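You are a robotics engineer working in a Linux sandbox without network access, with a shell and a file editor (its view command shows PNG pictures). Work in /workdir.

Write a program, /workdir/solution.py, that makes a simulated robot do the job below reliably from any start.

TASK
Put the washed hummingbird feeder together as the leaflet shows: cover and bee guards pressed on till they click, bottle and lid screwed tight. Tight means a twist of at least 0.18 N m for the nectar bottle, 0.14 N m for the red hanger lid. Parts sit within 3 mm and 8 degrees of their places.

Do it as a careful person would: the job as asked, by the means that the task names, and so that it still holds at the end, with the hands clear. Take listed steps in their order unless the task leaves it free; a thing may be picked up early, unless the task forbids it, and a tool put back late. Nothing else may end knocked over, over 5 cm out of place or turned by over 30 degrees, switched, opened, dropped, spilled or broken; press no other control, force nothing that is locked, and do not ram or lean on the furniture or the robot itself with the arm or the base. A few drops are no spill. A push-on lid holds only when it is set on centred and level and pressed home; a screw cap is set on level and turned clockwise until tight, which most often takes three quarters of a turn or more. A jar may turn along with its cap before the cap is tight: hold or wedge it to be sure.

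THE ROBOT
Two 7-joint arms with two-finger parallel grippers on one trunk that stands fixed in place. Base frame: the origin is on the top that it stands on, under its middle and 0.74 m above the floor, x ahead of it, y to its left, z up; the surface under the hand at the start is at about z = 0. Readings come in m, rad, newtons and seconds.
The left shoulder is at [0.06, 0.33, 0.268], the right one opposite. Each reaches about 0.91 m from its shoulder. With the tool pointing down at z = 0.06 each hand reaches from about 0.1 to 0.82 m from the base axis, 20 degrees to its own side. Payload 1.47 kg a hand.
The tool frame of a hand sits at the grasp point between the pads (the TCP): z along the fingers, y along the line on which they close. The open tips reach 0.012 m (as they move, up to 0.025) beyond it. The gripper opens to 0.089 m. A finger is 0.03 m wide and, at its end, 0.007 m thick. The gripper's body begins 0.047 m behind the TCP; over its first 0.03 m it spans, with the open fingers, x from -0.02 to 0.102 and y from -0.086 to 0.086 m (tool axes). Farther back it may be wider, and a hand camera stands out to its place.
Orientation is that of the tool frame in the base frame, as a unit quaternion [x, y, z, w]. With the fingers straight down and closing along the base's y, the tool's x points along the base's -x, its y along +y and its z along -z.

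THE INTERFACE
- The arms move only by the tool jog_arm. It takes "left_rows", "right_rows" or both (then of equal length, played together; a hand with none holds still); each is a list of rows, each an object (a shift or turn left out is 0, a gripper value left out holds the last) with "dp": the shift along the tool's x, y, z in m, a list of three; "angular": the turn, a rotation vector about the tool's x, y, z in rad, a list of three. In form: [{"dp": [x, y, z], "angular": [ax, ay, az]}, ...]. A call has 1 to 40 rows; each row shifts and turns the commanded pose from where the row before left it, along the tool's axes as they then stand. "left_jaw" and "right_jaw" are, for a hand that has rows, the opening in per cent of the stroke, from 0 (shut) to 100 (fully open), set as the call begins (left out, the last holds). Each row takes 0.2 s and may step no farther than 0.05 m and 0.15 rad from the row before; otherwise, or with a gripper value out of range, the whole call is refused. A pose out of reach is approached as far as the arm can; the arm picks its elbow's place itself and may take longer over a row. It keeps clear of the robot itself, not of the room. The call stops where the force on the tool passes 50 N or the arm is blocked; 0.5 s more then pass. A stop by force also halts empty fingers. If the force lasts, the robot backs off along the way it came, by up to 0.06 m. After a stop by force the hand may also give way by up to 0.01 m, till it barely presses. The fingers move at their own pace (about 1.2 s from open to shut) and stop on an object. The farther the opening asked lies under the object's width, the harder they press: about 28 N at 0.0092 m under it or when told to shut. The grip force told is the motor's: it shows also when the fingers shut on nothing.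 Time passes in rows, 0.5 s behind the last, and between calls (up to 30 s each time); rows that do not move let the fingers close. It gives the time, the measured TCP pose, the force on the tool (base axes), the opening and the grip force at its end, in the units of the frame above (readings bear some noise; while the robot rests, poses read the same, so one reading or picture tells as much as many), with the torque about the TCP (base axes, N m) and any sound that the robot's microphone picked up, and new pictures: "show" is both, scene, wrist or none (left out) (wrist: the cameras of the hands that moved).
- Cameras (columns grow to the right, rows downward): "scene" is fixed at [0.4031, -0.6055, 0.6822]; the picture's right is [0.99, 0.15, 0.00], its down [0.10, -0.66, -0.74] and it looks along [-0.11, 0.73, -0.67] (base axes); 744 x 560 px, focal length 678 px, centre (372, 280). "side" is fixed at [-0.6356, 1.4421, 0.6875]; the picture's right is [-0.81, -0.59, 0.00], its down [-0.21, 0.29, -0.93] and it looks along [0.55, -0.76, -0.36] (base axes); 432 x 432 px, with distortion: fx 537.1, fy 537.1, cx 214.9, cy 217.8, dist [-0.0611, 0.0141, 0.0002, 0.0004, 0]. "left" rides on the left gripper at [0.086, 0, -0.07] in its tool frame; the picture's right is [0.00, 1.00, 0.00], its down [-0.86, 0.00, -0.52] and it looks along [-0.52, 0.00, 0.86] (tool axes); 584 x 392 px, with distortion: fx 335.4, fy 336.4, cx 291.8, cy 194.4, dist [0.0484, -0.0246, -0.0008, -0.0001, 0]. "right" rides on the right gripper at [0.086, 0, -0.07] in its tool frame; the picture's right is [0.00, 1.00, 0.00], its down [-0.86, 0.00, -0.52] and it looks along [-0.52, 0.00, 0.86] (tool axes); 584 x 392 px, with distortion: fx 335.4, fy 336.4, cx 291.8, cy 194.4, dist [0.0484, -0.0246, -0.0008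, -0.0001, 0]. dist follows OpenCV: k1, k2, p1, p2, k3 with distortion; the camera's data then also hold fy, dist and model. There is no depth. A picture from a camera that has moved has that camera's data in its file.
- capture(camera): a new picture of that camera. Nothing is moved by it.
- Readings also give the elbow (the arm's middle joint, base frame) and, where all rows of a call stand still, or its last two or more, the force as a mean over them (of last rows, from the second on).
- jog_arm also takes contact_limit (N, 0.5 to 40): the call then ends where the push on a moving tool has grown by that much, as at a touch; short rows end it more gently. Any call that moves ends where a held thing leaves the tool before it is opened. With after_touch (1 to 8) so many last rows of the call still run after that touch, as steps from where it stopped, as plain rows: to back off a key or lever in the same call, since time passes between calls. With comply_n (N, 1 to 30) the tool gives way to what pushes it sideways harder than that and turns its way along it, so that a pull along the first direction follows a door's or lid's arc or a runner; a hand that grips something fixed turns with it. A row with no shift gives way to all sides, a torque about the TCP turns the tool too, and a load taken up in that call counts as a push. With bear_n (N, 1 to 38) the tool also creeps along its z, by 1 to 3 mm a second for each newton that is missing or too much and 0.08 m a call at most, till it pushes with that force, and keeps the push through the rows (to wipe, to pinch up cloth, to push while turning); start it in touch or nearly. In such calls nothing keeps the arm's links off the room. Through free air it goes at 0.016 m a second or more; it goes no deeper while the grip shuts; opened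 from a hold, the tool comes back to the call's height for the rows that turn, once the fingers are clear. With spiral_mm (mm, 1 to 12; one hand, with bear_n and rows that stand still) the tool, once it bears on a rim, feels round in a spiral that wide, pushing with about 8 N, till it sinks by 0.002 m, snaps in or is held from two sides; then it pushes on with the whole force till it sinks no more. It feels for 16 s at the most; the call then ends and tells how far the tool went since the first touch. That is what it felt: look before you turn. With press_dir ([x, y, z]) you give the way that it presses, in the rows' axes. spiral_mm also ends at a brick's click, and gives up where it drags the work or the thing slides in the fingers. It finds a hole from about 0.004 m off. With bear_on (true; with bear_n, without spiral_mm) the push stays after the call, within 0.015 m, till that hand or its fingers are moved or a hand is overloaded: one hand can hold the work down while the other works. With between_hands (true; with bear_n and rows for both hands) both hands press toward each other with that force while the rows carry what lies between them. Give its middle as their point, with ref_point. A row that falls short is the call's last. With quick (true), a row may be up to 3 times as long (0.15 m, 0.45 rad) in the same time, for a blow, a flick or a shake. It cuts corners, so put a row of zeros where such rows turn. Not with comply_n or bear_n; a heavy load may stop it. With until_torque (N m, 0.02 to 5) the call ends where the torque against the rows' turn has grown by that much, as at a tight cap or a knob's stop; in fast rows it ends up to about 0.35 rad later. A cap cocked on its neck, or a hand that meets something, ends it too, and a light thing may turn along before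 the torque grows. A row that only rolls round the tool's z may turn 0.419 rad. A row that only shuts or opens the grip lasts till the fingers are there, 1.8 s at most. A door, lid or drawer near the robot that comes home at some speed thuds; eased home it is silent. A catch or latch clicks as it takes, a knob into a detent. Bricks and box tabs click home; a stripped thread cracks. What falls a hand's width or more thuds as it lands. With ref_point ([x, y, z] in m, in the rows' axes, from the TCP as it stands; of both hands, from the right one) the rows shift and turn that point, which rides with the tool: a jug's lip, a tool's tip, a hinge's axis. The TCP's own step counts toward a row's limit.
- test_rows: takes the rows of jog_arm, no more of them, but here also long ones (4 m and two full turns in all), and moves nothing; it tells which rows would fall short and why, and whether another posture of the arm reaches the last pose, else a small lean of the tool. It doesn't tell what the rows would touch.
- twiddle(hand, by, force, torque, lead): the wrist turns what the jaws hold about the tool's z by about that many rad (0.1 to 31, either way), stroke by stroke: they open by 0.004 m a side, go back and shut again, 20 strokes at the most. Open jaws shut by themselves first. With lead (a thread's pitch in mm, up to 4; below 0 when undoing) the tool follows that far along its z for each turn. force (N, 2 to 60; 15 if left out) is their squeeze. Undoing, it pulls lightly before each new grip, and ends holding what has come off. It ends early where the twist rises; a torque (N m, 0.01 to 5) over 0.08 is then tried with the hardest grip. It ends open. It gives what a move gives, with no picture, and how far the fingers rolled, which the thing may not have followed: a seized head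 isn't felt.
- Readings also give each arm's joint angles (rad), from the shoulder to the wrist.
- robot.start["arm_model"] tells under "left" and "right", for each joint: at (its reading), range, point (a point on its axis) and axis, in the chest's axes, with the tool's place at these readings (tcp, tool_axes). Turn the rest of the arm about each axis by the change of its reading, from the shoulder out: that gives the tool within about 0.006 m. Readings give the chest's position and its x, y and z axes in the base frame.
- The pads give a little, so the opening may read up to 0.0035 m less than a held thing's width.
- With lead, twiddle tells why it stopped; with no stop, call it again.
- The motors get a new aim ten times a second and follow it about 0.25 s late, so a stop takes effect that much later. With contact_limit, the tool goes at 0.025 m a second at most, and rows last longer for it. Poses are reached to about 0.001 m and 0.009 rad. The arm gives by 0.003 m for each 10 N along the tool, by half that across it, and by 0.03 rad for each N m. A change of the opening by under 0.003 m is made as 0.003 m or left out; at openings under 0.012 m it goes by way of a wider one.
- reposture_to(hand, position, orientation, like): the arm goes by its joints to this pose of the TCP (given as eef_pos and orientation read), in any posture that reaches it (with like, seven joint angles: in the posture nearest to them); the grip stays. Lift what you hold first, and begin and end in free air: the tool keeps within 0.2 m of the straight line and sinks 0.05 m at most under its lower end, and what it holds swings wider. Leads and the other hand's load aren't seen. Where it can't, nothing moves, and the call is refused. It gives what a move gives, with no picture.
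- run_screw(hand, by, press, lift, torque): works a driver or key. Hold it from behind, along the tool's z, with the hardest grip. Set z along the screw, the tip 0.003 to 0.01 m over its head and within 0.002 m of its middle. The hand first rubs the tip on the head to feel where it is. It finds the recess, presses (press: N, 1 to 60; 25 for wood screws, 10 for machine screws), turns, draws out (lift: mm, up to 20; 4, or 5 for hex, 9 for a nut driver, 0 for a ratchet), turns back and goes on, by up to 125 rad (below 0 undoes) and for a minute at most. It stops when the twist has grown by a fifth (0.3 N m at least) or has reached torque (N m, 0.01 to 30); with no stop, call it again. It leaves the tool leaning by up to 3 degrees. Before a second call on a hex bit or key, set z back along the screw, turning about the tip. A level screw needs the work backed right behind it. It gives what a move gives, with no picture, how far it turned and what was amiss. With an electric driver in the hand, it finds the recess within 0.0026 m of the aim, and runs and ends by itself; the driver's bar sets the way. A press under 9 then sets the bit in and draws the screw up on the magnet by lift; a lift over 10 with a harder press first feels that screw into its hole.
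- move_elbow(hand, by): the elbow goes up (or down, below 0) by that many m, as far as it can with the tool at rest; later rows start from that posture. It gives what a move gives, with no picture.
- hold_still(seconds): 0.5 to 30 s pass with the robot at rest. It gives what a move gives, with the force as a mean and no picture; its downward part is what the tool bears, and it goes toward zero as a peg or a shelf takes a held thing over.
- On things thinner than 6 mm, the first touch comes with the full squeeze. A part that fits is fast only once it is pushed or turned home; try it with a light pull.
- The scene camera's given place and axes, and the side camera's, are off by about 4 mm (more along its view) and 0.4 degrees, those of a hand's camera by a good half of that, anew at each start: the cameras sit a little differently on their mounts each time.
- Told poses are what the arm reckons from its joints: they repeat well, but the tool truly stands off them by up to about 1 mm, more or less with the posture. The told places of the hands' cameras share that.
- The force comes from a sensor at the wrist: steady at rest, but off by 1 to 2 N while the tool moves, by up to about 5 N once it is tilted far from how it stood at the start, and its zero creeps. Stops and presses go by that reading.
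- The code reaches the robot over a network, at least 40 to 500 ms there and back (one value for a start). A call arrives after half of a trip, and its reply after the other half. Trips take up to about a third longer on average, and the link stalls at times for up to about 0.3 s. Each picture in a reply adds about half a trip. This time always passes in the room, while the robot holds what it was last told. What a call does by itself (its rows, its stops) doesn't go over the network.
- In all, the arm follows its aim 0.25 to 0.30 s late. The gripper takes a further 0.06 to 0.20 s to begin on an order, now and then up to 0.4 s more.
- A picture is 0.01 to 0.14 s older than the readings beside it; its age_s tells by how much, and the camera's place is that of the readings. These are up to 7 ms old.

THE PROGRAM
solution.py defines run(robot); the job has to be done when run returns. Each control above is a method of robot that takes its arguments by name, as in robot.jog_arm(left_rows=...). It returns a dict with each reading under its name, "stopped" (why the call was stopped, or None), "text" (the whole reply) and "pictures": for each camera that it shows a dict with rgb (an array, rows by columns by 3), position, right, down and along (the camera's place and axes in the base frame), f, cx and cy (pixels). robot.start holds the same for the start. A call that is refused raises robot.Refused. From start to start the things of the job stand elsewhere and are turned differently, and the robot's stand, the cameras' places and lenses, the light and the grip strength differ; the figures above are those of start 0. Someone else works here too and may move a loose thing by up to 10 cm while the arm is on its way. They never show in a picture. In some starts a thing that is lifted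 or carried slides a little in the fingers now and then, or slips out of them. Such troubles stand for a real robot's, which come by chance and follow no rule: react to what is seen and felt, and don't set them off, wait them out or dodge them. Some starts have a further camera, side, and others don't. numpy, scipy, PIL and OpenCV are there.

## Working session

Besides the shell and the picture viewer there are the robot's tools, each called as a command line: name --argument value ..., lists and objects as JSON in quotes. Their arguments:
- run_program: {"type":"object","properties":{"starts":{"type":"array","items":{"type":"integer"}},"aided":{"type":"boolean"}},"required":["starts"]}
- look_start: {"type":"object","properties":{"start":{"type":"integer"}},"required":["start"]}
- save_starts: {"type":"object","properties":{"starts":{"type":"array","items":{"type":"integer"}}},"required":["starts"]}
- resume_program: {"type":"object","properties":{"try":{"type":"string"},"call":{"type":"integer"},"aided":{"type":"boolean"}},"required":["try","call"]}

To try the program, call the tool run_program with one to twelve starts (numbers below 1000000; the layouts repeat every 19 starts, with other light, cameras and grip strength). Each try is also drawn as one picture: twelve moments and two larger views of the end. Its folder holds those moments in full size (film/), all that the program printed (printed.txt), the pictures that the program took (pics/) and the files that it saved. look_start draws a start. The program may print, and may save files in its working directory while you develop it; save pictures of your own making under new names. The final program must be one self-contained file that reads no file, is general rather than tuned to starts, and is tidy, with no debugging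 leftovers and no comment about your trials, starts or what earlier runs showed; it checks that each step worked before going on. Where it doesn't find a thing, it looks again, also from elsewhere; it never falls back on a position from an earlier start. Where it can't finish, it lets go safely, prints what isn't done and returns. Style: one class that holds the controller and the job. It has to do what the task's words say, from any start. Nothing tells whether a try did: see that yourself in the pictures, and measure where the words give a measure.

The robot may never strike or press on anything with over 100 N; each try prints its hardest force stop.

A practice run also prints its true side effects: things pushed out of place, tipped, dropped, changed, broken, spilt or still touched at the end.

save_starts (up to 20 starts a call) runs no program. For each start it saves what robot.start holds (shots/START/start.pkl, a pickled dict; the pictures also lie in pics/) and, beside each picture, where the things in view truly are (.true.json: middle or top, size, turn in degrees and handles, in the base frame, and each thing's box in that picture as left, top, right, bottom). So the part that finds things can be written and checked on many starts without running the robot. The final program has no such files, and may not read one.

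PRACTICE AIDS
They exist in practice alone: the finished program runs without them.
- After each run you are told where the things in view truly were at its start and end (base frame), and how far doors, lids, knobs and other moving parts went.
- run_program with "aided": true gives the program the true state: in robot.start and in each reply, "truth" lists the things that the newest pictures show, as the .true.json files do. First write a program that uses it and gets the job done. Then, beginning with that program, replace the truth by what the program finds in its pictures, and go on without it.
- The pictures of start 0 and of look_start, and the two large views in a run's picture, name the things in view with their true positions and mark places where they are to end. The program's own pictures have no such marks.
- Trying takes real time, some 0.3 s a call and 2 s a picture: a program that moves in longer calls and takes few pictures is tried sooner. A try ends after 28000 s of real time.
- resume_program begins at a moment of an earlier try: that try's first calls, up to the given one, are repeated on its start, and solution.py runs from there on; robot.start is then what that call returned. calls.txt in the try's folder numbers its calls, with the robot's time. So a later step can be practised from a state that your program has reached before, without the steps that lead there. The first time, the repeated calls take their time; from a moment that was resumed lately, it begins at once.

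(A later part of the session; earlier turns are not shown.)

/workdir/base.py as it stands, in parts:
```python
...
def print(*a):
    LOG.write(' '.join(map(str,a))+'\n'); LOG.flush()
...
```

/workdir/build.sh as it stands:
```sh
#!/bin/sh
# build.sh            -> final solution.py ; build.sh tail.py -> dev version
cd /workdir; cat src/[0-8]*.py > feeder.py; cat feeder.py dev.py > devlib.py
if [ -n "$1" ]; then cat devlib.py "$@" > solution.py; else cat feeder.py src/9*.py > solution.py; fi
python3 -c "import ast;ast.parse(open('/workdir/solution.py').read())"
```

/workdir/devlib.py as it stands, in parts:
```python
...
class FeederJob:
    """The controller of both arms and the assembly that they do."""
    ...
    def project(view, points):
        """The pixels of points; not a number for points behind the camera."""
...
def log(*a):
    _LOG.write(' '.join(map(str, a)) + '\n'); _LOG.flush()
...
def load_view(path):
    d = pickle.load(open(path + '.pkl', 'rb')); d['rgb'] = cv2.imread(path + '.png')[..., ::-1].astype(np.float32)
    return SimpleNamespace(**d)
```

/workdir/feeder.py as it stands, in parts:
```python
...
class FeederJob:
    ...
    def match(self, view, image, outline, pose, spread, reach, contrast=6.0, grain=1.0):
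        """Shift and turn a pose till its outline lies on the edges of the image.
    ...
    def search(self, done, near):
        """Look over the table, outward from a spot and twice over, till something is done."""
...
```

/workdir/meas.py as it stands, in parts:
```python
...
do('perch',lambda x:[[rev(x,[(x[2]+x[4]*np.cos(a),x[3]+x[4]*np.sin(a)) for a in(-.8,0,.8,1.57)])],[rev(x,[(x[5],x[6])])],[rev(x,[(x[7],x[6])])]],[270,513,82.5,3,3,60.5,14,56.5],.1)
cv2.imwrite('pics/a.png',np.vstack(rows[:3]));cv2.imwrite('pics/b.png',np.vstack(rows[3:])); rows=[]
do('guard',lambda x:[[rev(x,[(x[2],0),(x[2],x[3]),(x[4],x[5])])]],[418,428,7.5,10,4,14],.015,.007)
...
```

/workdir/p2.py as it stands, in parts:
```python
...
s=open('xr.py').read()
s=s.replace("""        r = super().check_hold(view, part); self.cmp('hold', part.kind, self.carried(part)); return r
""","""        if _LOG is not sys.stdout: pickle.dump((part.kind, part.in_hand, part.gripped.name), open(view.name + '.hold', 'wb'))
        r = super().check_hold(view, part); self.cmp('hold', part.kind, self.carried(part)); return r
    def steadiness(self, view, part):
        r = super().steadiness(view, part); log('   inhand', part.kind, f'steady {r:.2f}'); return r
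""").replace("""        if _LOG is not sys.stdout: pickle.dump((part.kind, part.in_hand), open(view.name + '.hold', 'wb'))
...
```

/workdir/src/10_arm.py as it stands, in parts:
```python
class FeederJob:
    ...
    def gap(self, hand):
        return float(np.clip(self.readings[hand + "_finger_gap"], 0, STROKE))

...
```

```bash
cd /workdir && cat src/60_steps* dev.py xr.py
```

```text
    # ----------------------------------------------------------- the assembly

    def spokes(self, view, pose):
        """The perch's pose, turned so that x runs along a spoke."""
        angles = np.arange(-45, 45, 1.0) * DEGREE
        spokes = rings((66, 4), (70, 4), (74, 4), points=4)
        pixels = self.project(view, np.array([placed(pose, spokes @ turn(angle * UP).T) for angle in angles]))
        shown = self.shows(view, pixels)
        green = self.sample(view.rgb @ np.float32(GREEN), pixels)
        score = ((green - np.median(green[shown])) * shown).sum(axis=1)
        return pose[0], pose[1] @ turn(angles[np.argmax(np.convolve(score, [1, 2, 2, 2, 1], "same"))] * UP)

    def measure_feeder(self, view):
        """Measure the feeder in a near picture; tell whether it shows."""
        anchor = self.anchor()
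        self.notice(view)
        if anchor.kind == "cover":
            bare = SimpleNamespace(**{**vars(view), "hidden": view.hidden.copy()})
            for part in self.fitted("flower") + self.fitted("guard") + self.fitted("lid"):
                self.hide(bare, placed(part.pose, bulk_points(part.kind)))
            found = self.fit(bare, "cover", anchor.pose, 0.005)
        else:
            found = self.fit(view, "rim", self.feeder(), 0.005)
            found.pose = raised(found.pose, anchor.pose[0][2])
        if found.quality < 0.35 or found.seen < 0.12:
            return False
        self.relocate(anchor, found.pose)
        anchor.blur = self.blur(view, found.pose)
        if anchor.kind == "cover":
            tops = PORTS + [0.007 * UP * self.taken("guard", port) for port in range(4)]
            marks = self.port_marks(view, anchor.pose, tops)
            if marks and apart(marks.pose[0], anchor.pose[0]) < 0.001 + 0.001 * (len(marks.marks) > 2):
                self.relocate(anchor, marks.pose)
        return True

    def find_feeder(self):
        """Look for the feeder, which is not where it was."""
        anchor = self.anchor()
        anchor.trust = 0.0
        if not self.search(lambda: anchor.trust > 0.3, anchor.pose[0]):
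            raise Setback("the feeder is not to be seen")

    def seat(self, port=None):
        """The middle of the feeder, or of one of its ports, on the table's level."""
        return placed(self.feeder(), [0, 0, 0] if port is None else PORTS[port] * [1, 1, 0])

    def taken(self, kind, port):
        return any(apart(part.pose[0], self.seat(port)) < 0.01 for part in self.fitted(kind))

    def settings(self, part, port):
        """Tool poses that hold a part upright over its seat, on the table's level, with room for the fingers."""
        own = azimuth(self.feeder()[1][:, 0])
        across = azimuth(inverse(part.in_hand)[1][:, 1]) - np.pi / 2
        if port is not None:
            yaws = own + port * np.pi / 2 - across + np.array([0, np.pi])
        elif part.kind in ("cover", "seal"):
            yaws = own + (np.pi / 4 - across) * (part.kind == "seal") + np.arange(4) * np.pi / 2
        else:
            yaws = np.arange(0, 360, 15) * DEGREE
        return [chained((self.seat(port), turn(yaw * UP)), inverse(part.in_hand)) for yaw in yaws]

    def bring(self, part, port):
        """Carry a held part to its seat on the feeder and line it up just above."""
        hand, seat, shown = self.holder(part), SEATS[part.kind], False
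        feeder = [other for other in self.parts if other.fitted]
        for _ in range(7):
            # The camera looks almost level past the bottle; it sees the feeder only from farther back.
            back = 0.065 * (part.kind == "bottle" and not shown)
            options = [(0, hand, [(tool[0] + seat.over * UP - back * level(azimuth(tool[1][:, 2])), tool[1]),
                                  raised(tool, seat.entry), raised(tool, seat.stop)])
                       for tool in self.settings(part, port)]
            plan = self.choose(self.plans(options, seat.open, feeder))
            if plan is None:
                raise Setback(f"the {hand} hand cannot bring the {part.kind} to its place")
            if shown and self.is_near(hand, plan.poses[0], 0.008, 0.15):
                return self.align(hand, raised(plan.poses[1], 0.004))
            self.travel(plan)
            view = self.look(hand, plan.poses[0])
            if not self.check_hold(view, part):
                raise Setback(f"the {part.kind} has slid in the fingers")
            if back or part.kind != "bottle":
                shown = self.measure_feeder(view)
            if not shown:
                self.find_feeder()
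        raise Setback(f"the {part.kind} does not get lined up with its place")

    def height(self, part):
        return self.carried(part)[0][2]

    def sink(self, part):
        """Lower a held part into its seat; if it catches above that, let it feel its way in."""
        hand, seat = self.holder(part), SEATS[part.kind]
        for feeling in (None, None, dict(bear_n=5), dict(bear_n=8, spiral_mm=3)):
            if feeling:
                self.jog(hand, still=8, press_dir=(-UP @ self.tool(hand)[1]).tolist(), **feeling)
            if self.height(part) > seat.stop + seat.play:
                self.lower(hand, self.height(part) - seat.stop + 0.003, 2.5)
            if self.height(part) <= seat.stop + seat.play:
                return
        raise Setback(f"the {part.kind} does not go into its place")

    def press(self, part):
        """Grip a part anew, higher up, and press it down harder and harder till it clicks."""
        hand, grip, seat = self.holder(part), GRIPS[part.kind], SEATS[part.kind]
        for _ in range(2):
            self.jog(hand, gap=seat.open)
            self.lift(hand, seat.stop + grip.tips + 0.002 + tip_depth(grip.width) - self.tool(hand)[0][2], still=1)
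            self.jog(hand, gap=grip.shut)
            for force in PRESSES[part.kind]:
                self.jog(hand, still=8, bear_n=force)
                if "snap" in self.sounds or "click" in self.sounds:
                    return
        self.doubts.append(f"a {part.kind} was pressed on, but no click was heard")

    def attach(self, part, port):
        """Note that a part has become one of the feeder."""
        pose = self.feeder()[1] if part.kind != "cover" else turn(azimuth(part.pose[1][:, 0]) * UP)
        part.pose, part.fitted = (self.seat(port) + SEATS[part.kind].home * UP, pose), True

    def site_basin(self):
        """See that the basin stands where the feeder can be built, and move it if not."""
        def cost(spot):
            return (apart(spot, basin.pose[0]) - 10 * min(self.from_parts(spot[None])[0], 0.115)
                    + sum(max(abs(apart(spot, self.shoulder(hand)) - 0.47), 0.12) for hand in HANDS))

        basin = self.find("basin")
        if self.from_parts(basin.pose[0][None], [basin])[0] < 0.096 or not self.builders(basin.pose[0], 0.03):
            if not self.pick(basin, HANDS, True) and not self.pick(basin, HANDS, False):
                raise Setback("the basin is out of reach")
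            spots = sorted(self.free_spots(basin, 0.095), key=cost)
            self.put_down(basin, (spot for spot in spots if self.builders(spot, 0.04)), lambda pose: True)
        basin.fitted = True

    def is_seated(self, view, part):
        """Whether a picture shows a part in its place on the feeder."""
        if part.kind == "perch":
            found = self.fit(view, "perch", part.pose, 0.005, [0.005] * 3 + [0.1, 0.1, 0])
            return found.quality > 0.4 and found.pose[1][2, 2] > np.cos(4 * DEGREE)
        return True

    def fit_part(self, kind):
        """Fetch a part, set it in its place, and press it home if it is one that clicks."""
        part = self.fetch(kind)
        hand = self.holder(part)
        port = next(port for port in range(4) if not self.taken(kind, port)) if COUNT[kind] == 4 else None
        self.bring(part, port)
        self.sounds = ""
        self.sink(part)
        if kind in PRESSES:
            self.press(part)
        elif kind in SCREWS:
            self.lower(hand, 0.003, 5)
        self.release(hand, SEATS[kind].open, 0.09 if kind == "perch" else 0.07)
        self.attach(part, port)
        view = self.open_look(hand)
        self.measure_feeder(view)
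        if not self.is_seated(view, part):
            part.fitted = False
            self.forget(part)
            raise Setback(f"the {kind} does not sit in its place")
        if kind == "perch":
            self.relocate(part, self.spokes(view, part.pose))

    def over_feeder(self, heights):
        """A plan that brings an open hand upright over the feeder's middle, turned back as far as it can screw."""
        spot, feeder = self.seat(), [part for part in self.parts if part.fitted]
        options = []
        for hand in HANDS:
            yaws = azimuth(spot - self.shoulder(hand)) + np.arange(2.2, -2.3, -0.2)
            room = min(self.room(self.hand_balls((spot + heights[-1] * UP, heading(yaw)), 0.08), feeder) for yaw in yaws)
            if room > 0.01:
                options.append((apart(self.tool(hand)[0], spot), hand,
                                [(spot + height * UP, heading(yaws[0])) for height in heights]))
        plan = self.choose(self.plans(options, 0.08, feeder))
        if plan is None:
            raise Setback("no hand has room to turn over the feeder")
        return plan

    def roll(self, hand, angle, step, **options):
        """Turn a tool about its own axis, clockwise as it looks; tell why it stopped, or None."""
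        number = int(abs(angle) / step) + 1
        self.aims.pop(hand, None)
        return self.call("jog_arm", **{hand + "_rows": [dict(angular=[0, 0, angle / number])] * number}, **options)["stopped"]

    def turn_back(self, hand, angle):
        """Open the fingers and turn them back round what they held."""
        position = self.tool(hand)[0]
        self.jog(hand, gap=0.075)
        self.roll(hand, -angle, 0.4)
        self.jog(hand, (position, heading(azimuth(self.tool(hand)[1][:, 0]))), still=1)

    def take_hold(self, hand, part):
        self.jog(hand, gap=0)
        if abs(self.gap(hand) - GRIPS[part.kind].width) > 0.004:
            part.fitted = False
            self.forget(part)
            raise Setback(f"the {part.kind} is not in its place")

    def screw_in(self, hand, part):
        """Turn a part, stroke by stroke, till it meets its seat; tell how far the last stroke went."""
        start = self.tool(hand)[0][2]
        for _ in range(8):
            self.take_hold(hand, part)
            before = self.joints(hand)[6]
            stopped = self.roll(hand, 4.4, 0.148, bear_n=8, until_torque=0.07)
            stroke = abs(self.joints(hand)[6] - before)
            if stopped and start - self.tool(hand)[0][2] > 0.004:
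                return stroke
            self.turn_back(hand, stroke)
        raise Setback(f"the {part.kind} does not screw in")

    def screw(self, part):
        """Screw a part in, then tighten it while pressing the feeder to the table so that that stays."""
        screw = SCREWS[part.kind]
        plan = self.over_feeder((0.23, screw.height, 0.105) if part.kind == "bottle" else (0.24, screw.height))
        hand = plan.hand
        self.travel(plan)
        if not self.measure_feeder(self.open_look(hand, plan.poses[0])):
            self.find_feeder()
            raise Setback("the feeder was not where it had been")
        self.align(hand, (self.seat() + (screw.height + 0.035) * UP, plan.poses[0][1]))
        self.lower(hand, self.tool(hand)[0][2] - screw.height, 5)
        self.turn_back(hand, max(self.screw_in(hand, part) - 2, 0))
        if part.kind == "bottle":
            self.lower(hand, self.tool(hand)[0][2] - 0.1, 3)
        self.take_hold(hand, part)
        for twist in screw.twists:
            self.jog(hand, still=8, bear_n=screw.push, bear_on=True)
            stopped = self.roll(hand, 0.5, 0.02, bear_n=screw.push, until_torque=twist)
            self.jog(hand, still=5)
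        self.release(hand, 0.08, 0.24 - self.tool(hand)[0][2])
        self.measure_feeder(self.open_look(hand))
        part.tight = True

    # ------------------------------------------------------------------ the job

    def recover(self):
        """After a setback: rise clear of the work, and put down what a hand still holds."""
        for hand in HANDS:
            part = self.held[hand]
            if not part and self.gap(hand) < 0.07:
                self.jog(hand, gap=self.gap(hand) + 0.012)
            if self.passage(hand, self.joints(hand)) < 0.03:
                self.lift(hand, 0.06, step=0.015)
            if part:
                self.set_aside(part)

    def steps_left(self):
        """The steps that are still to do, in the leaflet's order, as (name, action)."""
        steps = [("finding the parts", self.survey)] if self.leaflet is None else []
        for kind, number in COUNT.items():
            fitted = self.fitted(kind)
            action = self.site_basin if kind == "basin" else partial(self.fit_part, kind)
            steps += [(f"placing {kind} {index + 1} of {number}", action) for index in range(len(fitted), number)]
            if kind in SCREWS and not any(part.tight for part in fitted):
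                steps.append((f"screwing the {kind} tight", partial(self.screw, *fitted)))
        return steps

    def run(self):
        setbacks, troubled = Counter(), False
        while (steps := self.steps_left()) and setbacks[steps[0][0]] < self.TRIES:
            name, action = steps[0]
            try:
                if troubled:
                    self.recover()
                action()
                troubled = False
            except (Setback, self.robot.Refused) as trouble:
                self.report(f"Setback in {name}: {trouble}")
                setbacks[name] += 1
                troubled = True
        for doubt in self.doubts:
            self.report(f"Not sure: {doubt}")
        self.report("Not done: " + ", ".join(name for name, _ in steps) if steps else "The feeder is put together.")

    def report(self, text):
        print(text)


# ===================================================================== DEV ONLY
import os, pickle, time, sys, traceback
np.set_printoptions(suppress=True, precision=4, linewidth=200)
_LOG = open('log.txt', 'w') if os.path.basename(os.getcwd()) != 'workdir' and os.path.exists('.link') else sys.stdout
def log(*a):
    _LOG.write(' '.join(map(str, a)) + '\n'); _LOG.flush()
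NAMES = dict(basin='nectar basin', perch='green perch ring', cover='red basin cover', flower='white feeder flower', guard='yellow bee guard', seal='black seal ring', bottle='nectar bottle', lid='red hanger lid')
def mm(v): return np.round(np.asarray(v) * 1e3, 1)
def dg(v): return np.round(np.degrees(v), 1)
def pp(pose): return f"{mm(pose[0])} r{dg(Rotation.from_matrix(pose[1]).as_rotvec())}"
class Dev(FeederJob):
    n = 0; nv = 0; truth = None
    def call(self, control, **a):
        try:
            r = super().call(control, **a)
        except self.robot.Refused as e:
            log('REFUSED', control, str(e)[:300], np.round(a.get('like', 0), 2), np.round(a.get('position', 0), 3)); raise
        if control != 'test_rows': self.n += 1
        if r.get('truth'): self.truth = r['truth']
        hs = [a['hand']] if 'hand' in a else [h for h in HANDS if h + '_rows' in a]
        extra = [l[:260] for l in r['text'].split('\n') if not l.startswith(('left_', 'right_', 'chest', 'time:')) and 'joints allow' not in l]
        opt = {k: (round(v, 2) if isinstance(v, float) else v) for k, v in a.items() if k not in ('hand', 'left_rows', 'right_rows', 'position', 'orientation', 'like', 'show')}
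        s = f"{self.n} t{self.readings['time']:.0f} {control[:4]} {opt or ''}"
        for h in hs if 'time' in r else []:
            p, R = self.tool(h)
            s += f" {h[0]} {mm(p)} yaw{dg(azimuth(-R[:,1])-np.pi/2):.0f} z{dg(R[:2,2])} F{r[h+'_contact_force']} T{r[h+'_wrist_torque']} gap{r[h+'_finger_gap']*1e3:.1f}/{r[h+'_grip_force']}"
            if control == 'reposture_to': s += f" q{np.round(self.joints(h),2)}"
        log(s, extra or '')
        return r
    def view(self, picture, hand=None):
        v = super().view(picture, hand); self.nv += 1; v.name = f'v{self.nv:03d}'
        if _LOG is not sys.stdout:
            d = dict(vars(v)); d['rgb'] = None; d['truth'] = self.truth; d['call'] = self.n
            pickle.dump(d, open(v.name + '.pkl', 'wb')); cv2.imwrite(v.name + '.png', np.asarray(picture['rgb'])[..., ::-1])
            log('   view', v.name)
        return v
    def true(self, kind, near=None):
        T = [t for t in self.truth if t['name'] == NAMES[kind]]
        if near is not None: T.sort(key=lambda t: apart(t['centre'], near))
        return T
    def true_pose(self, t):
        c = np.array(t['centre'], float)
        if 'bottle' in t['name'] and t['tilt'] > 45:
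            ax = -level(t['yaw'] * DEGREE); return c - .056 * ax, turn(np.cross(UP, ax) * np.pi / 2)
        return np.array([c[0], c[1], max(0, t['foot_top_z'][0])]), turn(t['yaw'] * DEGREE * UP)
    def tell(self, *kinds):
        self.call('capture', camera='scene')
        for k in kinds:
            for t in self.true(k): log('   TRUE', k, mm(t['centre']), 'yaw', t['yaw'], 'tilt', t['tilt'], mm(t['foot_top_z']), {a: b for a, b in t.items() if a not in ('name', 'centre', 'yaw', 'tilt', 'foot_top_z', 'size', 'box')} or '')
def load_view(path):
    d = pickle.load(open(path + '.pkl', 'rb')); d['rgb'] = cv2.imread(path + '.png')[..., ::-1].astype(np.float32)
    return SimpleNamespace(**d)
class Run(Dev):
    TRIES = 3
    def report(self, text): log('##', text); print(text)
    def cmp(self, tag, kind, pose):
        if not self.truth: return log('  ', tag, kind, pp(pose))
        c = placed(pose, [0, 0, .056 if kind == 'bottle' else 0]); T = self.true(kind, c)
        if not T: return log('  ', tag, kind, pp(pose), 'no truth')
        t = T[0]; e = np.array(t['centre']) - c
        if kind != 'bottle': e[2] = t['foot_top_z'][0] - c[2]
        log('  ', tag, kind, pp(pose), 'true-own', mm(e), 'yaw', t['yaw'], 'tilt', t['tilt'])
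    def measure(self, view, part):
        r = super().measure(view, part); self.cmp('measure', part.kind, part.pose); return r
    def measure_feeder(self, view):
        r = super().measure_feeder(view); a = self.anchor(); self.cmp(f'feeder{"" if r else " NONE"}', a.kind, a.pose); return r
    def check_hold(self, view, part):
        if _LOG is not sys.stdout: pickle.dump((part.kind, part.in_hand, part.gripped.name), open(view.name + '.hold', 'wb'))
        r = super().check_hold(view, part); self.cmp('hold', part.kind, self.carried(part)); return r
    def steadiness(self, view, part):
        r = super().steadiness(view, part); log('   inhand', part.kind, f'steady {r:.2f}'); return r
    def sighted_hold(self, view, part):
        f = super().sighted_hold(view, part); log('   inhand', part.kind, 'd', mm(f.pose[0] - part.in_hand[0]), dg(turn_between(part.in_hand[1], f.pose[1])), f'q{f.quality:.2f} seen{f.seen:.2f}')
        return f
    def attach(self, part, port=None):
        super().attach(part, port); self.cmp('attach', part.kind, part.pose)
    def forget(self, part):
        log('   FORGET', part.kind, pp(part.pose)); super().forget(part)
    def survey(self):
        super().survey(); log('leaflet', pp(self.leaflet), self.wall)
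        for p in self.parts: self.cmp(f'survey trust{p.trust:.2f} blur{p.blur*1e3:.0f}', p.kind, p.pose)
    def call(self, control, **a):
        r = super().call(control, **a)
        for h in HANDS:
            if (a.get('hand') == h or h + '_rows' in a) and self.leaflet is not None:
                b = self.robot_balls(h); w = (self.from_leaflet(b[:, :3]) - b[:, 3]).min(); o = self.between(b, self.robot_balls(HANDS[h == 'left']))
                if min(w, o) < 0.008: log('   CLOSE', h, 'leaf/wall', mm(w), 'other', mm(o), np.round(self.joints(h), 2))
        return r
def run(robot):
    j = Run(robot); j.truth = robot.start.get('truth'); t0 = time.process_time()
    try: j.run()
    except Exception: log(traceback.format_exc()); raise
    finally: log('cpu', time.process_time() - t0)
```

```bash
cd /workdir && ls runs | tail -32 | tr '\n' ' '; echo; for r in runs/02[012]_start*; do echo "== $r: $(grep -h '##' $r/log.txt | sed 's/## //; s/Setback in placing //' | cut -c1-70 | tr '\n' '|' | cut -c1-420)"; done; cat ev.sh lg.sh ed.py
```

```text
014_start8 015_start8 016_start8 017_start8 019_start1 019_start3 019_start7 019_start8 020_start1 020_start14 020_start3 020_start4 020_start7 020_start8 021_start0 021_start10 021_start12 021_start15 021_start2 021_start5 021_start6 021_start9 022_start10 022_start11 022_start12 022_start13 022_start15 022_start16 022_start18 022_start5 022_start6 022_start9 
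== runs/020_start1: bottle: the bottle does not get lined up with its place|bottle: the bottle does not get lined up with its place|bottle: the bottle does not get lined up with its place|bottle: the bottle does not get lined up with its place|Not done: bottle, screwing the bottle, lid|
== runs/020_start14: perch ring: the perch has moved|bee guard: the guard is out of reach|bee guard: the guard is out of reach|bee guard: the guard is out of reach|bee guard: the guard is out of reach|Not done: bee guard, bee guard, seal ring, bottle, screwing the bottle|
== runs/020_start3: flower: the flower has moved|flower: the flower is no longer where it was|bee guard: the guard does not get lined up with its place|bee guard: the guard does not get lined up with its place|bee guard: the guard does not get lined up with its place|bee guard: the guard does not get lined up with its place|Not done: bee guard, bee guard, seal ring, bottle, screwing the bottle|
== runs/020_start4: 
== runs/020_start7: bee guard: the guard is out of reach|bee guard: the guard is out of reach|bee guard: the guard is out of reach|bee guard: the guard is out of reach|Not done: bee guard, bee guard, bee guard, seal ring, bottle, screwing|
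== runs/020_start8: perch ring: the perch has moved|perch ring: there is no free spot for the perch|perch ring: there is no free spot for the perch|perch ring: there is no free spot for the perch|Not done: perch ring, cover, flower, flower, flower, flower, bee guard|
== runs/021_start0: The feeder is put together.|
== runs/021_start10: flower 2 of 4: the flower slipped out of the left hand|flower 4 of 4: the flower does not show where it was|flower 4 of 4: the flower does not go into its place|guard 3 of 4: the guard slipped out of the left hand|guard 4 of 4: the guard is out of reach|guard 4 of 4: the guard is out of reach|guard 4 of 4: the guard is out of reach|guard 4 of 4: the guard is out of reach|guard 4 of 4: the guard is out of reach|Not do
== runs/021_start12: perch 1 of 1: the perch has moved|seal 1 of 1: there is no room to grip the seal|bottle 1 of 1: the bottle is no longer where it was|bottle 1 of 1: the bottle is no longer where it was|bottle 1 of 1: the bottle is no longer where it was|bottle 1 of 1: the bottle is no longer where it was|bottle 1 of 1: the bottle is no longer where it was|Not done: placing bottle 1 of 1, screwing the bottle tight, placing li|
== runs/021_start15: flower 1 of 4: the flower slipped out of the left hand|flower 4 of 4: the fingers did not get hold of the flower|flower 4 of 4: the fingers did not get hold of the flower|flower 4 of 4: the fingers did not get hold of the flower|flower 4 of 4: the fingers did not get hold of the flower|flower 4 of 4: the fingers did not get hold of the flower|Not done: placing flower 4 of 4, placing guard 1 of 4, placing guard 2|
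== runs/021_start2: bottle 1 of 1: the bottle does not get lined up with its place|bottle 1 of 1: the bottle does not get lined up with its place|bottle 1 of 1: the bottle does not get lined up with its place|bottle 1 of 1: the bottle does not get lined up with its place|bottle 1 of 1: the bottle does not get lined up with its place|Not done: placing bottle 1 of 1, screwing the bottle tight, placing li|
== runs/021_start5: flower 2 of 4: the flower slipped out of the left hand|flower 4 of 4: the fingers did not get hold of the flower|flower 4 of 4: the fingers did not get hold of the flower|flower 4 of 4: the fingers did not get hold of the flower|flower 4 of 4: the fingers did not get hold of the flower|flower 4 of 4: the fingers did not get hold of the flower|Not done: placing flower 4 of 4, placing guard 1 of 4, placing guard 2|
== runs/021_start6: bottle 1 of 1: the bottle does not get lined up with its place|bottle 1 of 1: the bottle does not get lined up with its place|bottle 1 of 1: the bottle does not get lined up with its place|bottle 1 of 1: the bottle does not get lined up with its place|bottle 1 of 1: the bottle does not get lined up with its place|Not done: placing bottle 1 of 1, screwing the bottle tight, placing li|
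== runs/021_start9: perch 1 of 1: the perch does not go into its place|flower 1 of 4: the flower slipped out of the right hand|flower 4 of 4: no flower is to be seen|flower 4 of 4: no flower is to be seen|flower 4 of 4: no flower is to be seen|flower 4 of 4: no flower is to be seen|flower 4 of 4: no flower is to be seen|Not done: placing flower 4 of 4, placing guard 1 of 4, placing guard 2|
== runs/022_start10: flower 3 of 4: the flower slipped out of the left hand|flower 3 of 4: the flower has moved|flower 4 of 4: the flower is no longer where it was|guard 4 of 4: the guard slipped out of the left hand|guard 4 of 4: the guard slipped out of the left hand|guard 4 of 4: the guard does not go into its place|Not done: placing guard 4 of 4, placing seal 1 of 1, placing bottle 1 |
== runs/022_start11: The feeder is put together.|
== runs/022_start12: cover 1 of 1: the cover has moved|cover 1 of 1: the cover is no longer where it was|Not sure: a guard was pressed on, but no click was heard|The feeder is put together.|
== runs/022_start13: flower 4 of 4: the flower has moved|flower 4 of 4: the flower is no longer where it was|guard 1 of 4: the guard has slid in the fingers|seal 1 of 1: the seal slipped out of the left hand|Not sure: a guard was pressed on, but no click was heard|The feeder is put together.|
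== runs/022_start15: flower 2 of 4: the flower has slid in the fingers|The feeder is put together.|
== runs/022_start16: basin 1 of 1: the basin slipped out of the left hand|perch 1 of 1: the perch slipped out of the left hand|Setback in screwing the bottle tight: the bottle does not screw in|Setback in screwing the bottle tight: the bottle does not screw in|Setback in screwing the bottle tight: the bottle does not screw in|Not done: screwing the bottle tight, placing lid 1 of 1, screwing the |
== runs/022_start18: flower 4 of 4: the flower has slid in the fingers|guard 4 of 4: the guard is out of reach|guard 4 of 4: the guard is out of reach|guard 4 of 4: the guard is out of reach|Not sure: a guard was pressed on, but no click was heard|Not done: placing guard 4 of 4, placing seal 1 of 1, placing bottle 1 |
== runs/022_start5: The feeder is put together.|
== runs/022_start6: flower 4 of 4: the flower has moved|flower 4 of 4: the flower is no longer where it was|The feeder is put together.|
== runs/022_start9: guard 1 of 4: the guard is no longer where it was|The feeder is put together.|
#!/bin/sh
# ev.sh run pattern [before] [after] [max] : log around the first matches
W=${W:-200} /workdir/lg.sh $1 | sed -e 's/ F\[[^]]*\] T\[[^]]*\]//' | grep -m${5:-1} -B${3:-8} -A${4:-4} -E "$2"
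#!/bin/sh
# lg.sh run [from-pattern]: compact log
cat /workdir/runs/$1*/log.txt | sed -e "s/jog_ //; s/'//g; s/: the force on the tool changed.*/ touch]/; s/left_jaw/jaw/; s/right_jaw/jaw/; s/  */ /g" | grep -v "capt {camera" | awk '/^ view/{printf " %s",$2;next}{printf "\n%s",$0}' | cut -c1-${W:-230}
def sub(f, a, b, n=1):
    s=open('/workdir/src/'+f.replace('.py','')+'.py').read(); assert s.count(a)>=1, (f,a); open('/workdir/src/'+f.replace('.py','')+'.py','w').write(s.replace(a,b) if n==0 else s.replace(a,b,n))
def put(f, name, text):
    """replace method `name` (with its decorators) by text"""
    import re
    s=open('/workdir/src/'+f.replace('.py','')+'.py').read()
    m=re.search(r'(    @\w+\n)?    def '+name+r'\(.*?\n(?=\n    (def |@|# --)|\Z)', s, re.S); assert m,(f,name)
    open('/workdir/src/'+f.replace('.py','')+'.py','w').write(s[:m.start()]+text.strip('\n')+'\n'+s[m.end():] if text.strip() else s[:m.start()]+s[m.end()+1:])
```

```bash
cd /workdir && for r in 022_start10 022_start13 022_start16; do echo "=== $r"; W=170 ./ev.sh $r "slipped" 5 0 3 | cut -c1-170; done
```

```text
=== 022_start10
110 t229 l [426.1 614. 26.8] yaw-221 z[ 0.1 -0.1] gap30.4/16.0  v040
111 t232 l [426.3 614.4 87.2] yaw-221 z[ 0.1 -0.1] gap30.4/16.5  v041
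 inhand flower steady 0.68
 hold flower [426.7 614.1 60.4] r[ 0.1 0. 13.2] true-own [ 0.3 -0.1 -0.4] yaw -41.0 tilt 0
 FORGET flower [426.6 613.8 0. ] r[ 0. 0. 13.]
## Setback in placing flower 3 of 4: the flower slipped out of the left hand
--
247 t487 l [476.6 323. 48.8] yaw60 z[-0.3 -0. ] gap29.6/0.1 
248 t489 {contact_limit: 6} l [476.2 323.4 27. ] yaw60 z[-0.3 -0. ] gap29.6/0.1 
249 t490 {jaw: 0.0} l [476.2 323.5 27. ] yaw60 z[-0.3 -0. ] gap14.8/27.7 
250 t492 l [476.2 323.4 27. ] yaw60 z[-0.3 -0. ] gap14.8/27.7  v082
 FORGET guard [476.6 323. 0. ] r[0. 0. 0.]
## Setback in placing guard 4 of 4: the guard slipped out of the left hand
--
276 t549 {bear_n: 24} l [330.6 -48. 72.1] yaw-28 z[ 0.6 -0.6] gap14.8/27.9 [heard: pop]
277 t551 {bear_n: 30} l [331.5 -49.1 71.9] yaw-28 z[ 0.6 -0.8] gap14.8/28.0 
278 t552 {jaw: 27.0} l [331.6 -49. 72. ] yaw-28 z[ 0.7 -0.8] gap24.1/0.0 
279 t554 l [331.7 -48.8 69.8] yaw-28 z[ 0.5 -0.8] gap24.9/1.8 
 FORGET guard [435.2 344.1 0. ] r[0. 0. 0.]
## Setback in placing guard 4 of 4: the guard slipped out of the left hand
=== 022_start13
333 t787 l [754.3 -10.8 44.4] yaw15 z[20.8 5.7] gap45.7/0.0 
334 t789 {contact_limit: 6} l [754.3 -10.7 30.5] yaw15 z[20.8 5.7] gap45.4/0.1 
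335 t791 {jaw: 0.0} l [754.6 -11.5 33.2] yaw15 z[20.8 5.6] gap15.8/28.2 
336 t792 l [754.7 -11.5 33.3] yaw15 z[20.9 5.6] gap15.8/28.0  v103
 FORGET seal [751.8 -11.5 0. ] r[0. 0. 0.]
## Setback in placing seal 1 of 1: the seal slipped out of the left hand
=== 022_start16
27 t65 l [293.3 309.8 77.8] yaw0 z[ 0. -0.1] gap21.9/0.1 
28 t68 {contact_limit: 6} l [293.2 310.4 39.7] yaw0 z[ 0. -0.1] gap21.9/0.0 
29 t70 {jaw: 0.0} l [293.2 310.3 39.7] yaw0 z[ 0. -0.1] gap5.3/27.0 
30 t71 l [293.2 310.3 39.7] yaw0 z[ 0. -0.1] gap5.3/27.2  v018
 FORGET basin [293. 364.8 0. ] r[0. 0. 0.]
## Setback in placing basin 1 of 1: the basin slipped out of the left hand
--
57 t127 l [249.6 628.2 54.1] yaw15 z[-0.1 -0.1] gap20.1/0.0 
58 t129 {contact_limit: 6} l [249.5 628.3 32.4] yaw15 z[-0.1 -0.1] gap20.1/0.0 
59 t131 {jaw: 0.0} l [249.5 628.3 32.4] yaw15 z[-0.1 -0. ] gap5.3/26.8 
60 t132 l [249.5 628.3 32.4] yaw15 z[-0.1 -0. ] gap5.3/26.4  v027
 FORGET perch [264.5 572.7 0. ] r[0. 0. 0.]
## Setback in placing perch 1 of 1: the perch slipped out of the left hand
```

```bash
cd /workdir && cat crop.py mont.py; ls runs/022_start10 | head -5; python3 - <<'E'
import pickle,glob
for r,vs in (('021_start5',(56,57)),('021_start15',(58,59)),('022_start10',(84,85,90,91))):
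    for v in vs:
        d=pickle.load(open(f'runs/{r}/v{v:03d}.pkl','rb'))
        print(r,v,d['call'],d['camera'][0].round(3),[(t['name'][:14],[round(x,3) for x in t['centre']],t['tilt'],t['foot_top_z']) for t in d['truth'] if t['tilt']>10 and 'bottle' not in t['name'] and 'leaf' not in t['name']])
E
```

```text
import sys,cv2,numpy as np
# crop.py out cols scale gamma x0 y0 x1 y1 files (hand images, rotated coordinates)
out,cols,sc,ga=sys.argv[1],int(sys.argv[2]),float(sys.argv[3]),float(sys.argv[4]); x0,y0,x1,y1=map(int,sys.argv[5:9]); ims=[]
for f in sys.argv[9:]:
    im=cv2.imread(f)
    if im.shape[:2]==(392,584): im=im[::-1,::-1]
    im=(255*(im[y0:y1,x0:x1]/255.)**ga).astype(np.uint8)
    im=cv2.resize(im,None,fx=sc,fy=sc,interpolation=cv2.INTER_CUBIC); cv2.putText(im,f.split('/')[-1][:-4],(3,14),0,.5,(255,0,255),1); ims.append(im)
while len(ims)%cols: ims.append(ims[0]*0)
cv2.imwrite('/workdir/pics/'+out+'.png',np.vstack([np.hstack(ims[i:i+cols]) for i in range(0,len(ims),cols)]))
import sys,cv2,numpy as np
# mont.py out cols scale files...
out,cols,sc=sys.argv[1],int(sys.argv[2]),float(sys.argv[3]); ims=[]
for f in sys.argv[4:]:
    im=cv2.imread(f)
    if im.shape[:2]==(392,584): im=im[::-1,::-1].copy()
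    im=cv2.resize(im,None,fx=sc,fy=sc,interpolation=cv2.INTER_CUBIC if sc>1 else cv2.INTER_AREA)
    cv2.putText(im,f.split('/')[-1][:-4],(3,14),0,.5,(255,0,255),1); ims.append(im)
H=max(i.shape[0] for i in ims);W=max(i.shape[1] for i in ims)
ims=[np.pad(i,((0,H-i.shape[0]),(0,W-i.shape[1]),(0,0))) for i in ims]
while len(ims)%cols: ims.append(ims[0]*0)
cv2.imwrite('/workdir/pics/'+out+'.png',np.vstack([np.hstack(ims[i:i+cols]) for i in range(0,len(ims),cols)]))
calls.txt
film
film.png
log.txt
pics
021_start5 56 145 [0.529 0.042 0.162] [('white feeder f', [0.473, 0.109, 0.006], 180, [0.0, 0.011])]
021_start5 57 147 [0.529 0.039 0.126] [('white feeder f', [0.473, 0.109, 0.006], 180, [0.0, 0.011])]
021_start15 58 165 [ 0.746 -0.081  0.16 ] [('white feeder f', [0.666, -0.054, 0.006], 180, [0.0, 0.011])]
021_start15 59 167 [ 0.748 -0.084  0.123] [('white feeder f', [0.666, -0.054, 0.006], 180, [0.0, 0.011])]
022_start10 84 256 [0.526 0.346 0.159] [('yellow bee gua', [0.438, 0.344, 0.007], 180, [0.0, 0.015])]
022_start10 85 258 [0.523 0.347 0.125] [('yellow bee gua', [0.438, 0.344, 0.007], 180, [0.0, 0.015])]
022_start10 90 289 [0.485 0.004 0.156] [('yellow bee gua', [0.409, -0.039, 0.007], 180, [0.0, 0.015])]
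022_start10 91 291 [0.482 0.002 0.122] [('yellow bee gua', [0.409, -0.039, 0.007], 180, [0.0, 0.015])]
```

```bash
cd /workdir && ./build.sh xr.py && cat > t9.py <<'E'
from devlib import *
import sys
j=FeederJob.__new__(FeederJob)
ims=[]
def crop(path,c,half=0.026,size=250):
    v=load_view(path); px=j.project(v,np.array(c)); s=v.focal[0]/np.linalg.norm(np.array(c)-v.camera[0])*half
    M=np.array([[-size/2/s,0,size/2+px[0]*size/2/s],[0,-size/2/s,size/2+px[1]*size/2/s]])
    im=cv2.warpAffine(v.rgb[...,::-1].astype(np.uint8),M,(size,size),flags=cv2.INTER_CUBIC); cv2.putText(im,path[5:],(3,14),0,.45,(255,0,255),1); return im
for r,vs,c,h in (('021_start5',(56,57),[0.473,0.109,0.006],.026),('021_start15',(58,59),[0.666,-0.054,0.006],.026),('022_start10',(38,39),[.4266,.6138,.006],.026),('022_start10',(84,85),[0.438,0.344,0.007],.016),('022_start10',(90,91),[0.409,-0.039,0.007],.016),('022_start10',(80,81),[.4766,.323,0.007],.016)):
    for v in vs: ims.append(crop(f'runs/{r}/v{v:03d}',c,h))
cv2.imwrite('pics/a.png',np.vstack([np.hstack(ims[:6]),np.hstack(ims[6:])]))
E
python3 t9.py
```

```text
(no output)
```

View /workdir/pics/a.png

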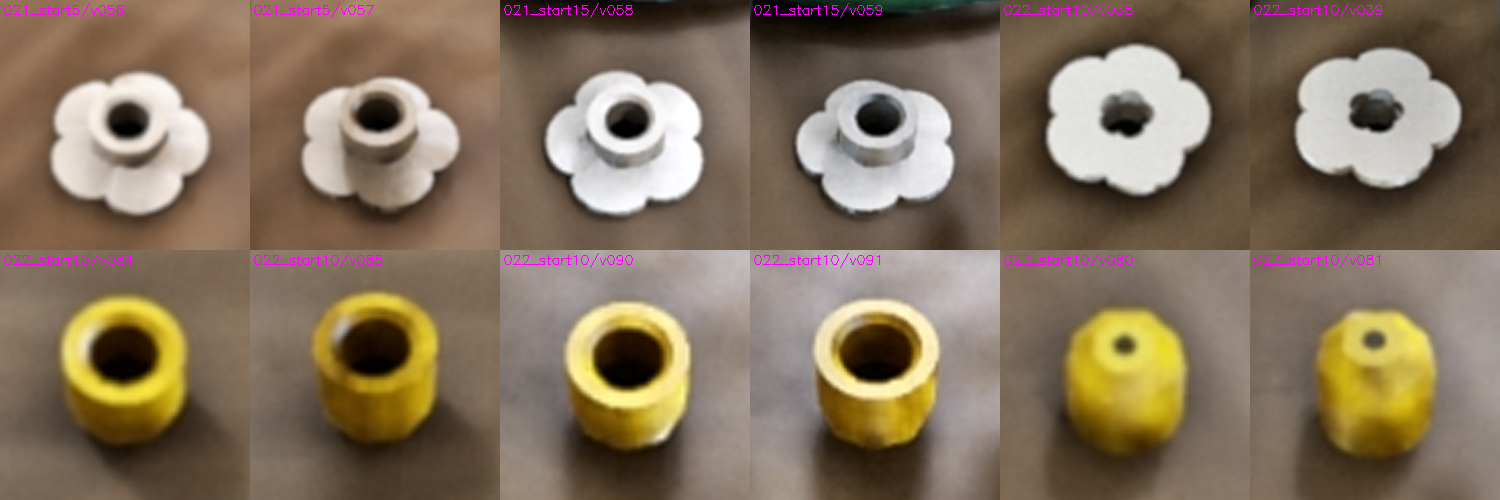

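```bash
cd /workdir && for r in runs/022_start*; do echo "$r: $(grep -E 'bear_n|heard' $r/log.txt | grep -v until_torque | grep -v bear_on | sed -E "s/^([0-9]+) .*'bear_n': ([0-9]+)(, 'spiral)?.*(heard: [a-z, ]+).*/\2\3:\4;/; s/^([0-9]+) .*'bear_n': ([0-9]+)(, 'spiral)?.*/\2\3/; s/^([0-9]+) .*(heard: [a-z, ]+).*/[\2]/; s/heard: //; s/, 'spiral/sp/" | tr '\n' ' ')"; done; W=175 ./ev.sh 022_start12 "pop" 12 6 1
```

```text
runs/022_start10: 30:snap; 18:snap; 18:snap; 18:snap; 5 8sp 18 24:pop; 30 5 8sp 
runs/022_start11: 30:snap; 5 18:snap; 18:snap; 18:snap; 18:snap; 
runs/022_start12: 30:snap; 5 8sp 5 5 8sp 18 24 30 18 24 30 5 8sp 18 24:snap; [pop] 18:snap; 5 8sp 18:snap; 5 ## Not sure: a guard was pressed on, but no click was heard 
runs/022_start13: 30:snap; 5 5 8sp 18 24 30 18 24 30 5 8sp 18:snap; 18:snap; 18:snap; ## Not sure: a guard was pressed on, but no click was heard 
runs/022_start15: 30:snap; 18:snap; 18:snap; 18:snap; 5 18:snap; 
runs/022_start16: 30:snap; 18:snap; 18:snap; 18:snap; 18:snap; 
runs/022_start18: 5 30:snap; 5 8sp 18:snap; 18:snap; 5 8sp 18 24 30 18 24 30 ## Not sure: a guard was pressed on, but no click was heard 
runs/022_start5: 30:snap; 18:snap; 18:snap; 18:snap; 5 8sp 18:snap; 
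runs/022_start6: 30:snap; 5 18:snap; 5 18:snap; 18:snap; 18:snap; 
runs/022_start9: 30:snap; 18:snap; 18:snap; 18:snap; 5 18:snap; 
 feeder cover [412.9 360.7 22. ] r[ 0. 0. 33.7] true-own [ 0.1 0.3 -0. ] yaw -101.0 tilt 0
209 t427 l [390. 395. 87.8] yaw-56 z[-0.1 0.1] gap14.9/28.0 
210 t429 {contact_limit: 2.5} l [391. 395. 78.2] yaw-56 z[-0.1 0.1] gap14.9/27.3 ["stopped in row 7 (left hand) touch]
211 t430 {contact_limit: 2.5} l [391. 395. 78.1] yaw-56 z[-0.1 0.1] gap14.9/27.4 ["stopped in row 2 (left hand) touch]
212 t433 {press_dir: [0.0017649586743821149, -0.0009394457270210575, 0.9999980011793043], bear_n: 5} l [391.2 395.1 78. ] yaw-56 z[-0.1 0.1] F[-2.4, -0.1, 5.0] T[-0.05, 0.02, 
213 t434 {contact_limit: 2.5} l [391.1 395.1 77.9] yaw-56 z[-0.1 0.1] gap14.9/28.2 ["stopped in row 3 (left hand) touch]
214 t451 {press_dir: [0.0017649586743821149, -0.0009394457270210575, 0.9999980011793043], bear_n: 8, spiral_mm: 3} l [390.2 397. 73.1] yaw-56 z[-0.2 -0.1] F[-0.8, -3.1, 8.6] T
215 t452 {jaw: 27.0} l [390.2 397. 73.2] yaw-56 z[-0.2 -0.1] gap24.1/0.1 
216 t454 l [388.5 397.7 70.9] yaw-56 z[-0.8 0.2] gap24.1/0.1 
217 t455 {jaw: 0.0} l [388.6 397.7 70.9] yaw-56 z[-0.8 0.2] gap14.9/28.0 
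218 t457 {bear_n: 18} l [390.6 398.6 70.2] yaw-56 z[-0.3 0.2] gap14.9/27.9 
219 t459 {bear_n: 24} l [391.6 399.2 69.9] yaw-56 z[-0.1 0.1] gap14.9/28.3 [heard: snap]
220 t461 {jaw: 27.0} l [391.4 398.9 70.6] yaw-56 z[-0.1 0.1] gap24.1/0.0 [heard: pop]
221 t463 l [389.2 398. 128.9] yaw-56 z[-0.6 -0.1] gap24.1/0.0 
 attach guard [390.1 394.8 45.4] r[ 0. 0. 33.7] true-own [2.9 2.2 1.6] yaw 39.0 tilt 0
222 t465 {jaw: 100.0} l [389.7 398.1 129.2] yaw-56 z[-0.6 -0.2] gap88.8/0.1 
223 t466 l [389.7 398.1 129.2] yaw-56 z[-0.6 -0.2] gap88.8/0.0  v070
 feeder cover [416.5 364.1 22. ] r[ 0. 0. 35.9] true-own [-0.5 -0.1 -0. ] yaw -99.0 tilt 0
224 t471 repo l [264.4 790.5 310.8] yaw15 z[-0.2 -0.1] gap88.8/0.0 q[-1.13 0.09 -0.03 1.7 -0. 1.36 -0.89] 
```

```bash
cd /workdir && cat > t10.py <<'E'
import re,glob,sys,numpy as np
for f in sorted(glob.glob('runs/02[12]_start*/log.txt')):
    L=[l for l in open(f) if re.match(r'\d+ t',l) or 'hold ' in l or 'attach' in l]
    def P(l):
        m=re.search(r' [lr] \[([^\]]*)\].* F\[([^\]]*)\] T\[([^\]]*)\] gap([\d.]+)',l)
        return np.array(m[1].split(),float),np.array(m[2].split(','),float),np.array(m[3].split(','),float),float(m[4])
    for i,l in enumerate(L):
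        if "'bear_n': 5" in l and 'contact_limit' in L[i-1] and 'contact_limit' in L[i-2]:
            try: a,b,c,d=[P(x) for x in L[i-3:i+1]]
            except TypeError: continue
            sp=[P(x) for x in L[i+1:i+3] if 'spiral' in x]
            print(f[5:16],'gap',a[3],'z',b[0][2],c[0][2],d[0][2],'dF',(b[1]-a[1]).round(1),(c[1]-a[1]).round(1),(d[1]-a[1]).round(1),'spiral',*[(s[0]-b[0]).round(1) for s in sp])
E
python3 t10.py
```

```text
021_start0/ gap 30.4 z 82.3 82.4 74.4 dF [-0.8  0.   0.6] [-0.2  0.2  0.1] [-0.2  0.   0.2] spiral
021_start0/ gap 30.4 z 83.5 83.4 82.8 dF [-0.3  0.2  0. ] [-0.2  0.1  0.5] [-2.2  1.   4.8] spiral [ -0.3   0.4 -18.4]
021_start0/ gap 14.8 z 79.7 79.7 79.5 dF [-0.3  0.3  0.2] [-0.4  0.2  0. ] [-2.3  0.9  5.2] spiral [ 3.5  0.2 -4.8]
021_start10 gap 31.3 z 84.1 84.1 83.8 dF [-0.1  0.3  0.5] [0.  0.3 0.5] [-1.1 -0.1  5.9] spiral [  0.6   0.  -14.5]
021_start10 gap 30.4 z 82.1 81.4 65.9 dF [-0.2  0.2 -0.1] [ 0.1 -0.2 -0.3] [ 0.   0.  -0.2] spiral
021_start10 gap 14.8 z 80.2 80.2 80.1 dF [-0.2  0.2  0.3] [-0.2  0.   0.2] [-1.2 -1.5  4.7] spiral [-1.3  2.2 -5.5]
021_start12 gap 30.4 z 82.9 82.9 82.4 dF [ 0.1 -0.1  0.8] [ 0.3 -0.1  0.5] [-1.1  0.6  4.4] spiral [  0.    2.  -18.2]
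021_start12 gap 30.4 z 83.7 83.7 83.3 dF [ 0.1 -0.5  0.1] [ 0.2 -0.4  0.5] [-1.9 -0.6  5.2] spiral [ -1.4   0.1 -18.8]
021_start12 gap 14.9 z 79.8 79.7 79.6 dF [-0.1 -0.1  0.7] [-0.4 -0.5  0.5] [-2.4 -0.4  5.6] spiral [-1.7  1.1 -5.1]
021_start15 gap 30.5 z 82.0 81.8 74.6 dF [-0.3  0.  -0.1] [ 0.   0.  -0.1] [ 0.  -0.1 -0.3] spiral
021_start2/ gap 14.9 z 79.4 79.7 79.3 dF [-0.4  0.1  0.2] [-0.1  0.1  0.3] [-2.1  0.3  5.3] spiral [-0.9  2.5 -5. ]
021_start6/ gap 14.8 z 79.0 78.9 74.5 dF [-0.5 -0.1  0.3] [-0.2  0.   0. ] [0.1 0.  3.6] spiral
021_start9/ gap 5.2 z 55.0 55.0 54.8 dF [0.5 0.  0.8] [ 0.2 -0.3  0.9] [-1.2 -1.6  6.7] spiral [ 3.8  0.1 -0.3]
022_start10 gap 14.8 z 79.9 79.9 79.9 dF [-0.5 -0.1  0.9] [-0.2  0.   0.4] [0.4 0.4 3.6] spiral [ 7.3  2.7 -8.7]
022_start10 gap 14.8 z 81.6 81.6 81.0 dF [ 0.5 -0.1  0.1] [ 0.4 -0.4  0.6] [ 0.4 -0.9  5.4] spiral [-0.5 -1.9 -0.6]
022_start11 gap 30.4 z 78.7 78.3 61.9 dF [ 0.  -0.1  0.3] [-0.1 -0.4 -0.1] [0.4 0.4 1.6] spiral
022_start12 gap 30.4 z 78.6 78.6 78.1 dF [-0.1  0.2  0.3] [-0.1  0.4  0.6] [-1.   0.1  3. ] spiral [  0.7  -0.3 -18. ]
022_start12 gap 30.4 z 78.7 78.7 70.1 dF [-0.3 -0.2  0.6] [-0.1 -0.1  0.5] [ 0.2 -0.1  0.3] spiral
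022_start12 gap 14.9 z 77.8 77.9 77.8 dF [ 0.2  0.  -0.2] [ 0.2 -0.1  0. ] [-1.7 -0.3  4.5] spiral [ 0.5  3.2 -4.9]
022_start12 gap 14.9 z 78.2 78.1 78.0 dF [-0.2 -0.2  0.8] [-0.1  0.   0.6] [-2.3 -0.2  5.1] spiral [-0.8  2.  -5.1]
022_start12 gap 14.5 z 78.2 78.2 78.1 dF [ 0.3 -0.2  0.1] [-0.2 -0.1  0.4] [-1.6  0.   4.7] spiral [-1.4  2.6 -4.9]
022_start12 gap 55.1 z 132.8 132.6 131.4 dF [-0.3 -0.7 -0.2] [-0.3 -0.5  0.2] [-1.5 -1.1  3.8] spiral
022_start13 gap 30.2 z 77.9 77.9 61.3 dF [ 0.1 -0.1  0.2] [0.  0.1 0.3] [-0.2 -0.2  2.3] spiral
022_start13 gap 14.8 z 78.8 78.6 78.3 dF [-0.8  0.3 -0.2] [-0.9  0.3 -0.3] [-2.5 -0.6  5.4] spiral [ 1.3 -3.3 -5.2]
022_start13 gap 14.8 z 78.3 78.1 78.1 dF [-0.4 -0.2  0.3] [ 0.   0.1 -0.2] [-0.8  0.3  4.8] spiral [-0.5 -1.3 -5.1]
022_start15 gap 14.9 z 77.3 77.6 73.1 dF [0.1 0.2 0.4] [0.2 0.3 0.1] [-0.8  0.9  4.9] spiral
022_start18 gap 40.1 z 71.2 69.3 64.4 dF [ 0.4 -0.1 -0.2] [0.3 0.1 0.2] [-0.2 -1.   4.5] spiral
022_start18 gap 30.5 z 78.1 78.1 77.8 dF [-0.1 -0.1  0.1] [0.  0.1 0.3] [-1.9  1.   5.3] spiral [  0.8  -2.7 -17.8]
022_start18 gap 14.9 z 76.3 76.4 76.3 dF [-0.6  0.4  0.1] [-0.3 -0.1 -0.2] [-2.2  1.2  5.4] spiral [-0.1  2.3 -4.7]
022_start5/ gap 14.8 z 77.8 77.8 77.7 dF [-0.5  0.   0.1] [-0.5  0.   0.6] [-1.5  1.5  4.9] spiral [ 3.6  1.2 -5. ]
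022_start6/ gap 30.4 z 78.6 78.5 73.4 dF [ 0.3 -0.2  0.2] [ 0.4 -0.1 -0.1] [ 0.3 -0.2 -0.2] spiral
022_start6/ gap 14.8 z 78.3 78.3 73.1 dF [-0.7 -0.1  0.4] [-0.6 -0.2  0.7] [-2.6  1.3  6. ] spiral
022_start9/ gap 14.9 z 77.6 77.4 73.1 dF [-0.3 -0.3  0.6] [-0.1 -0.3  0.2] [-1.1  0.9  3.9] spiral
```

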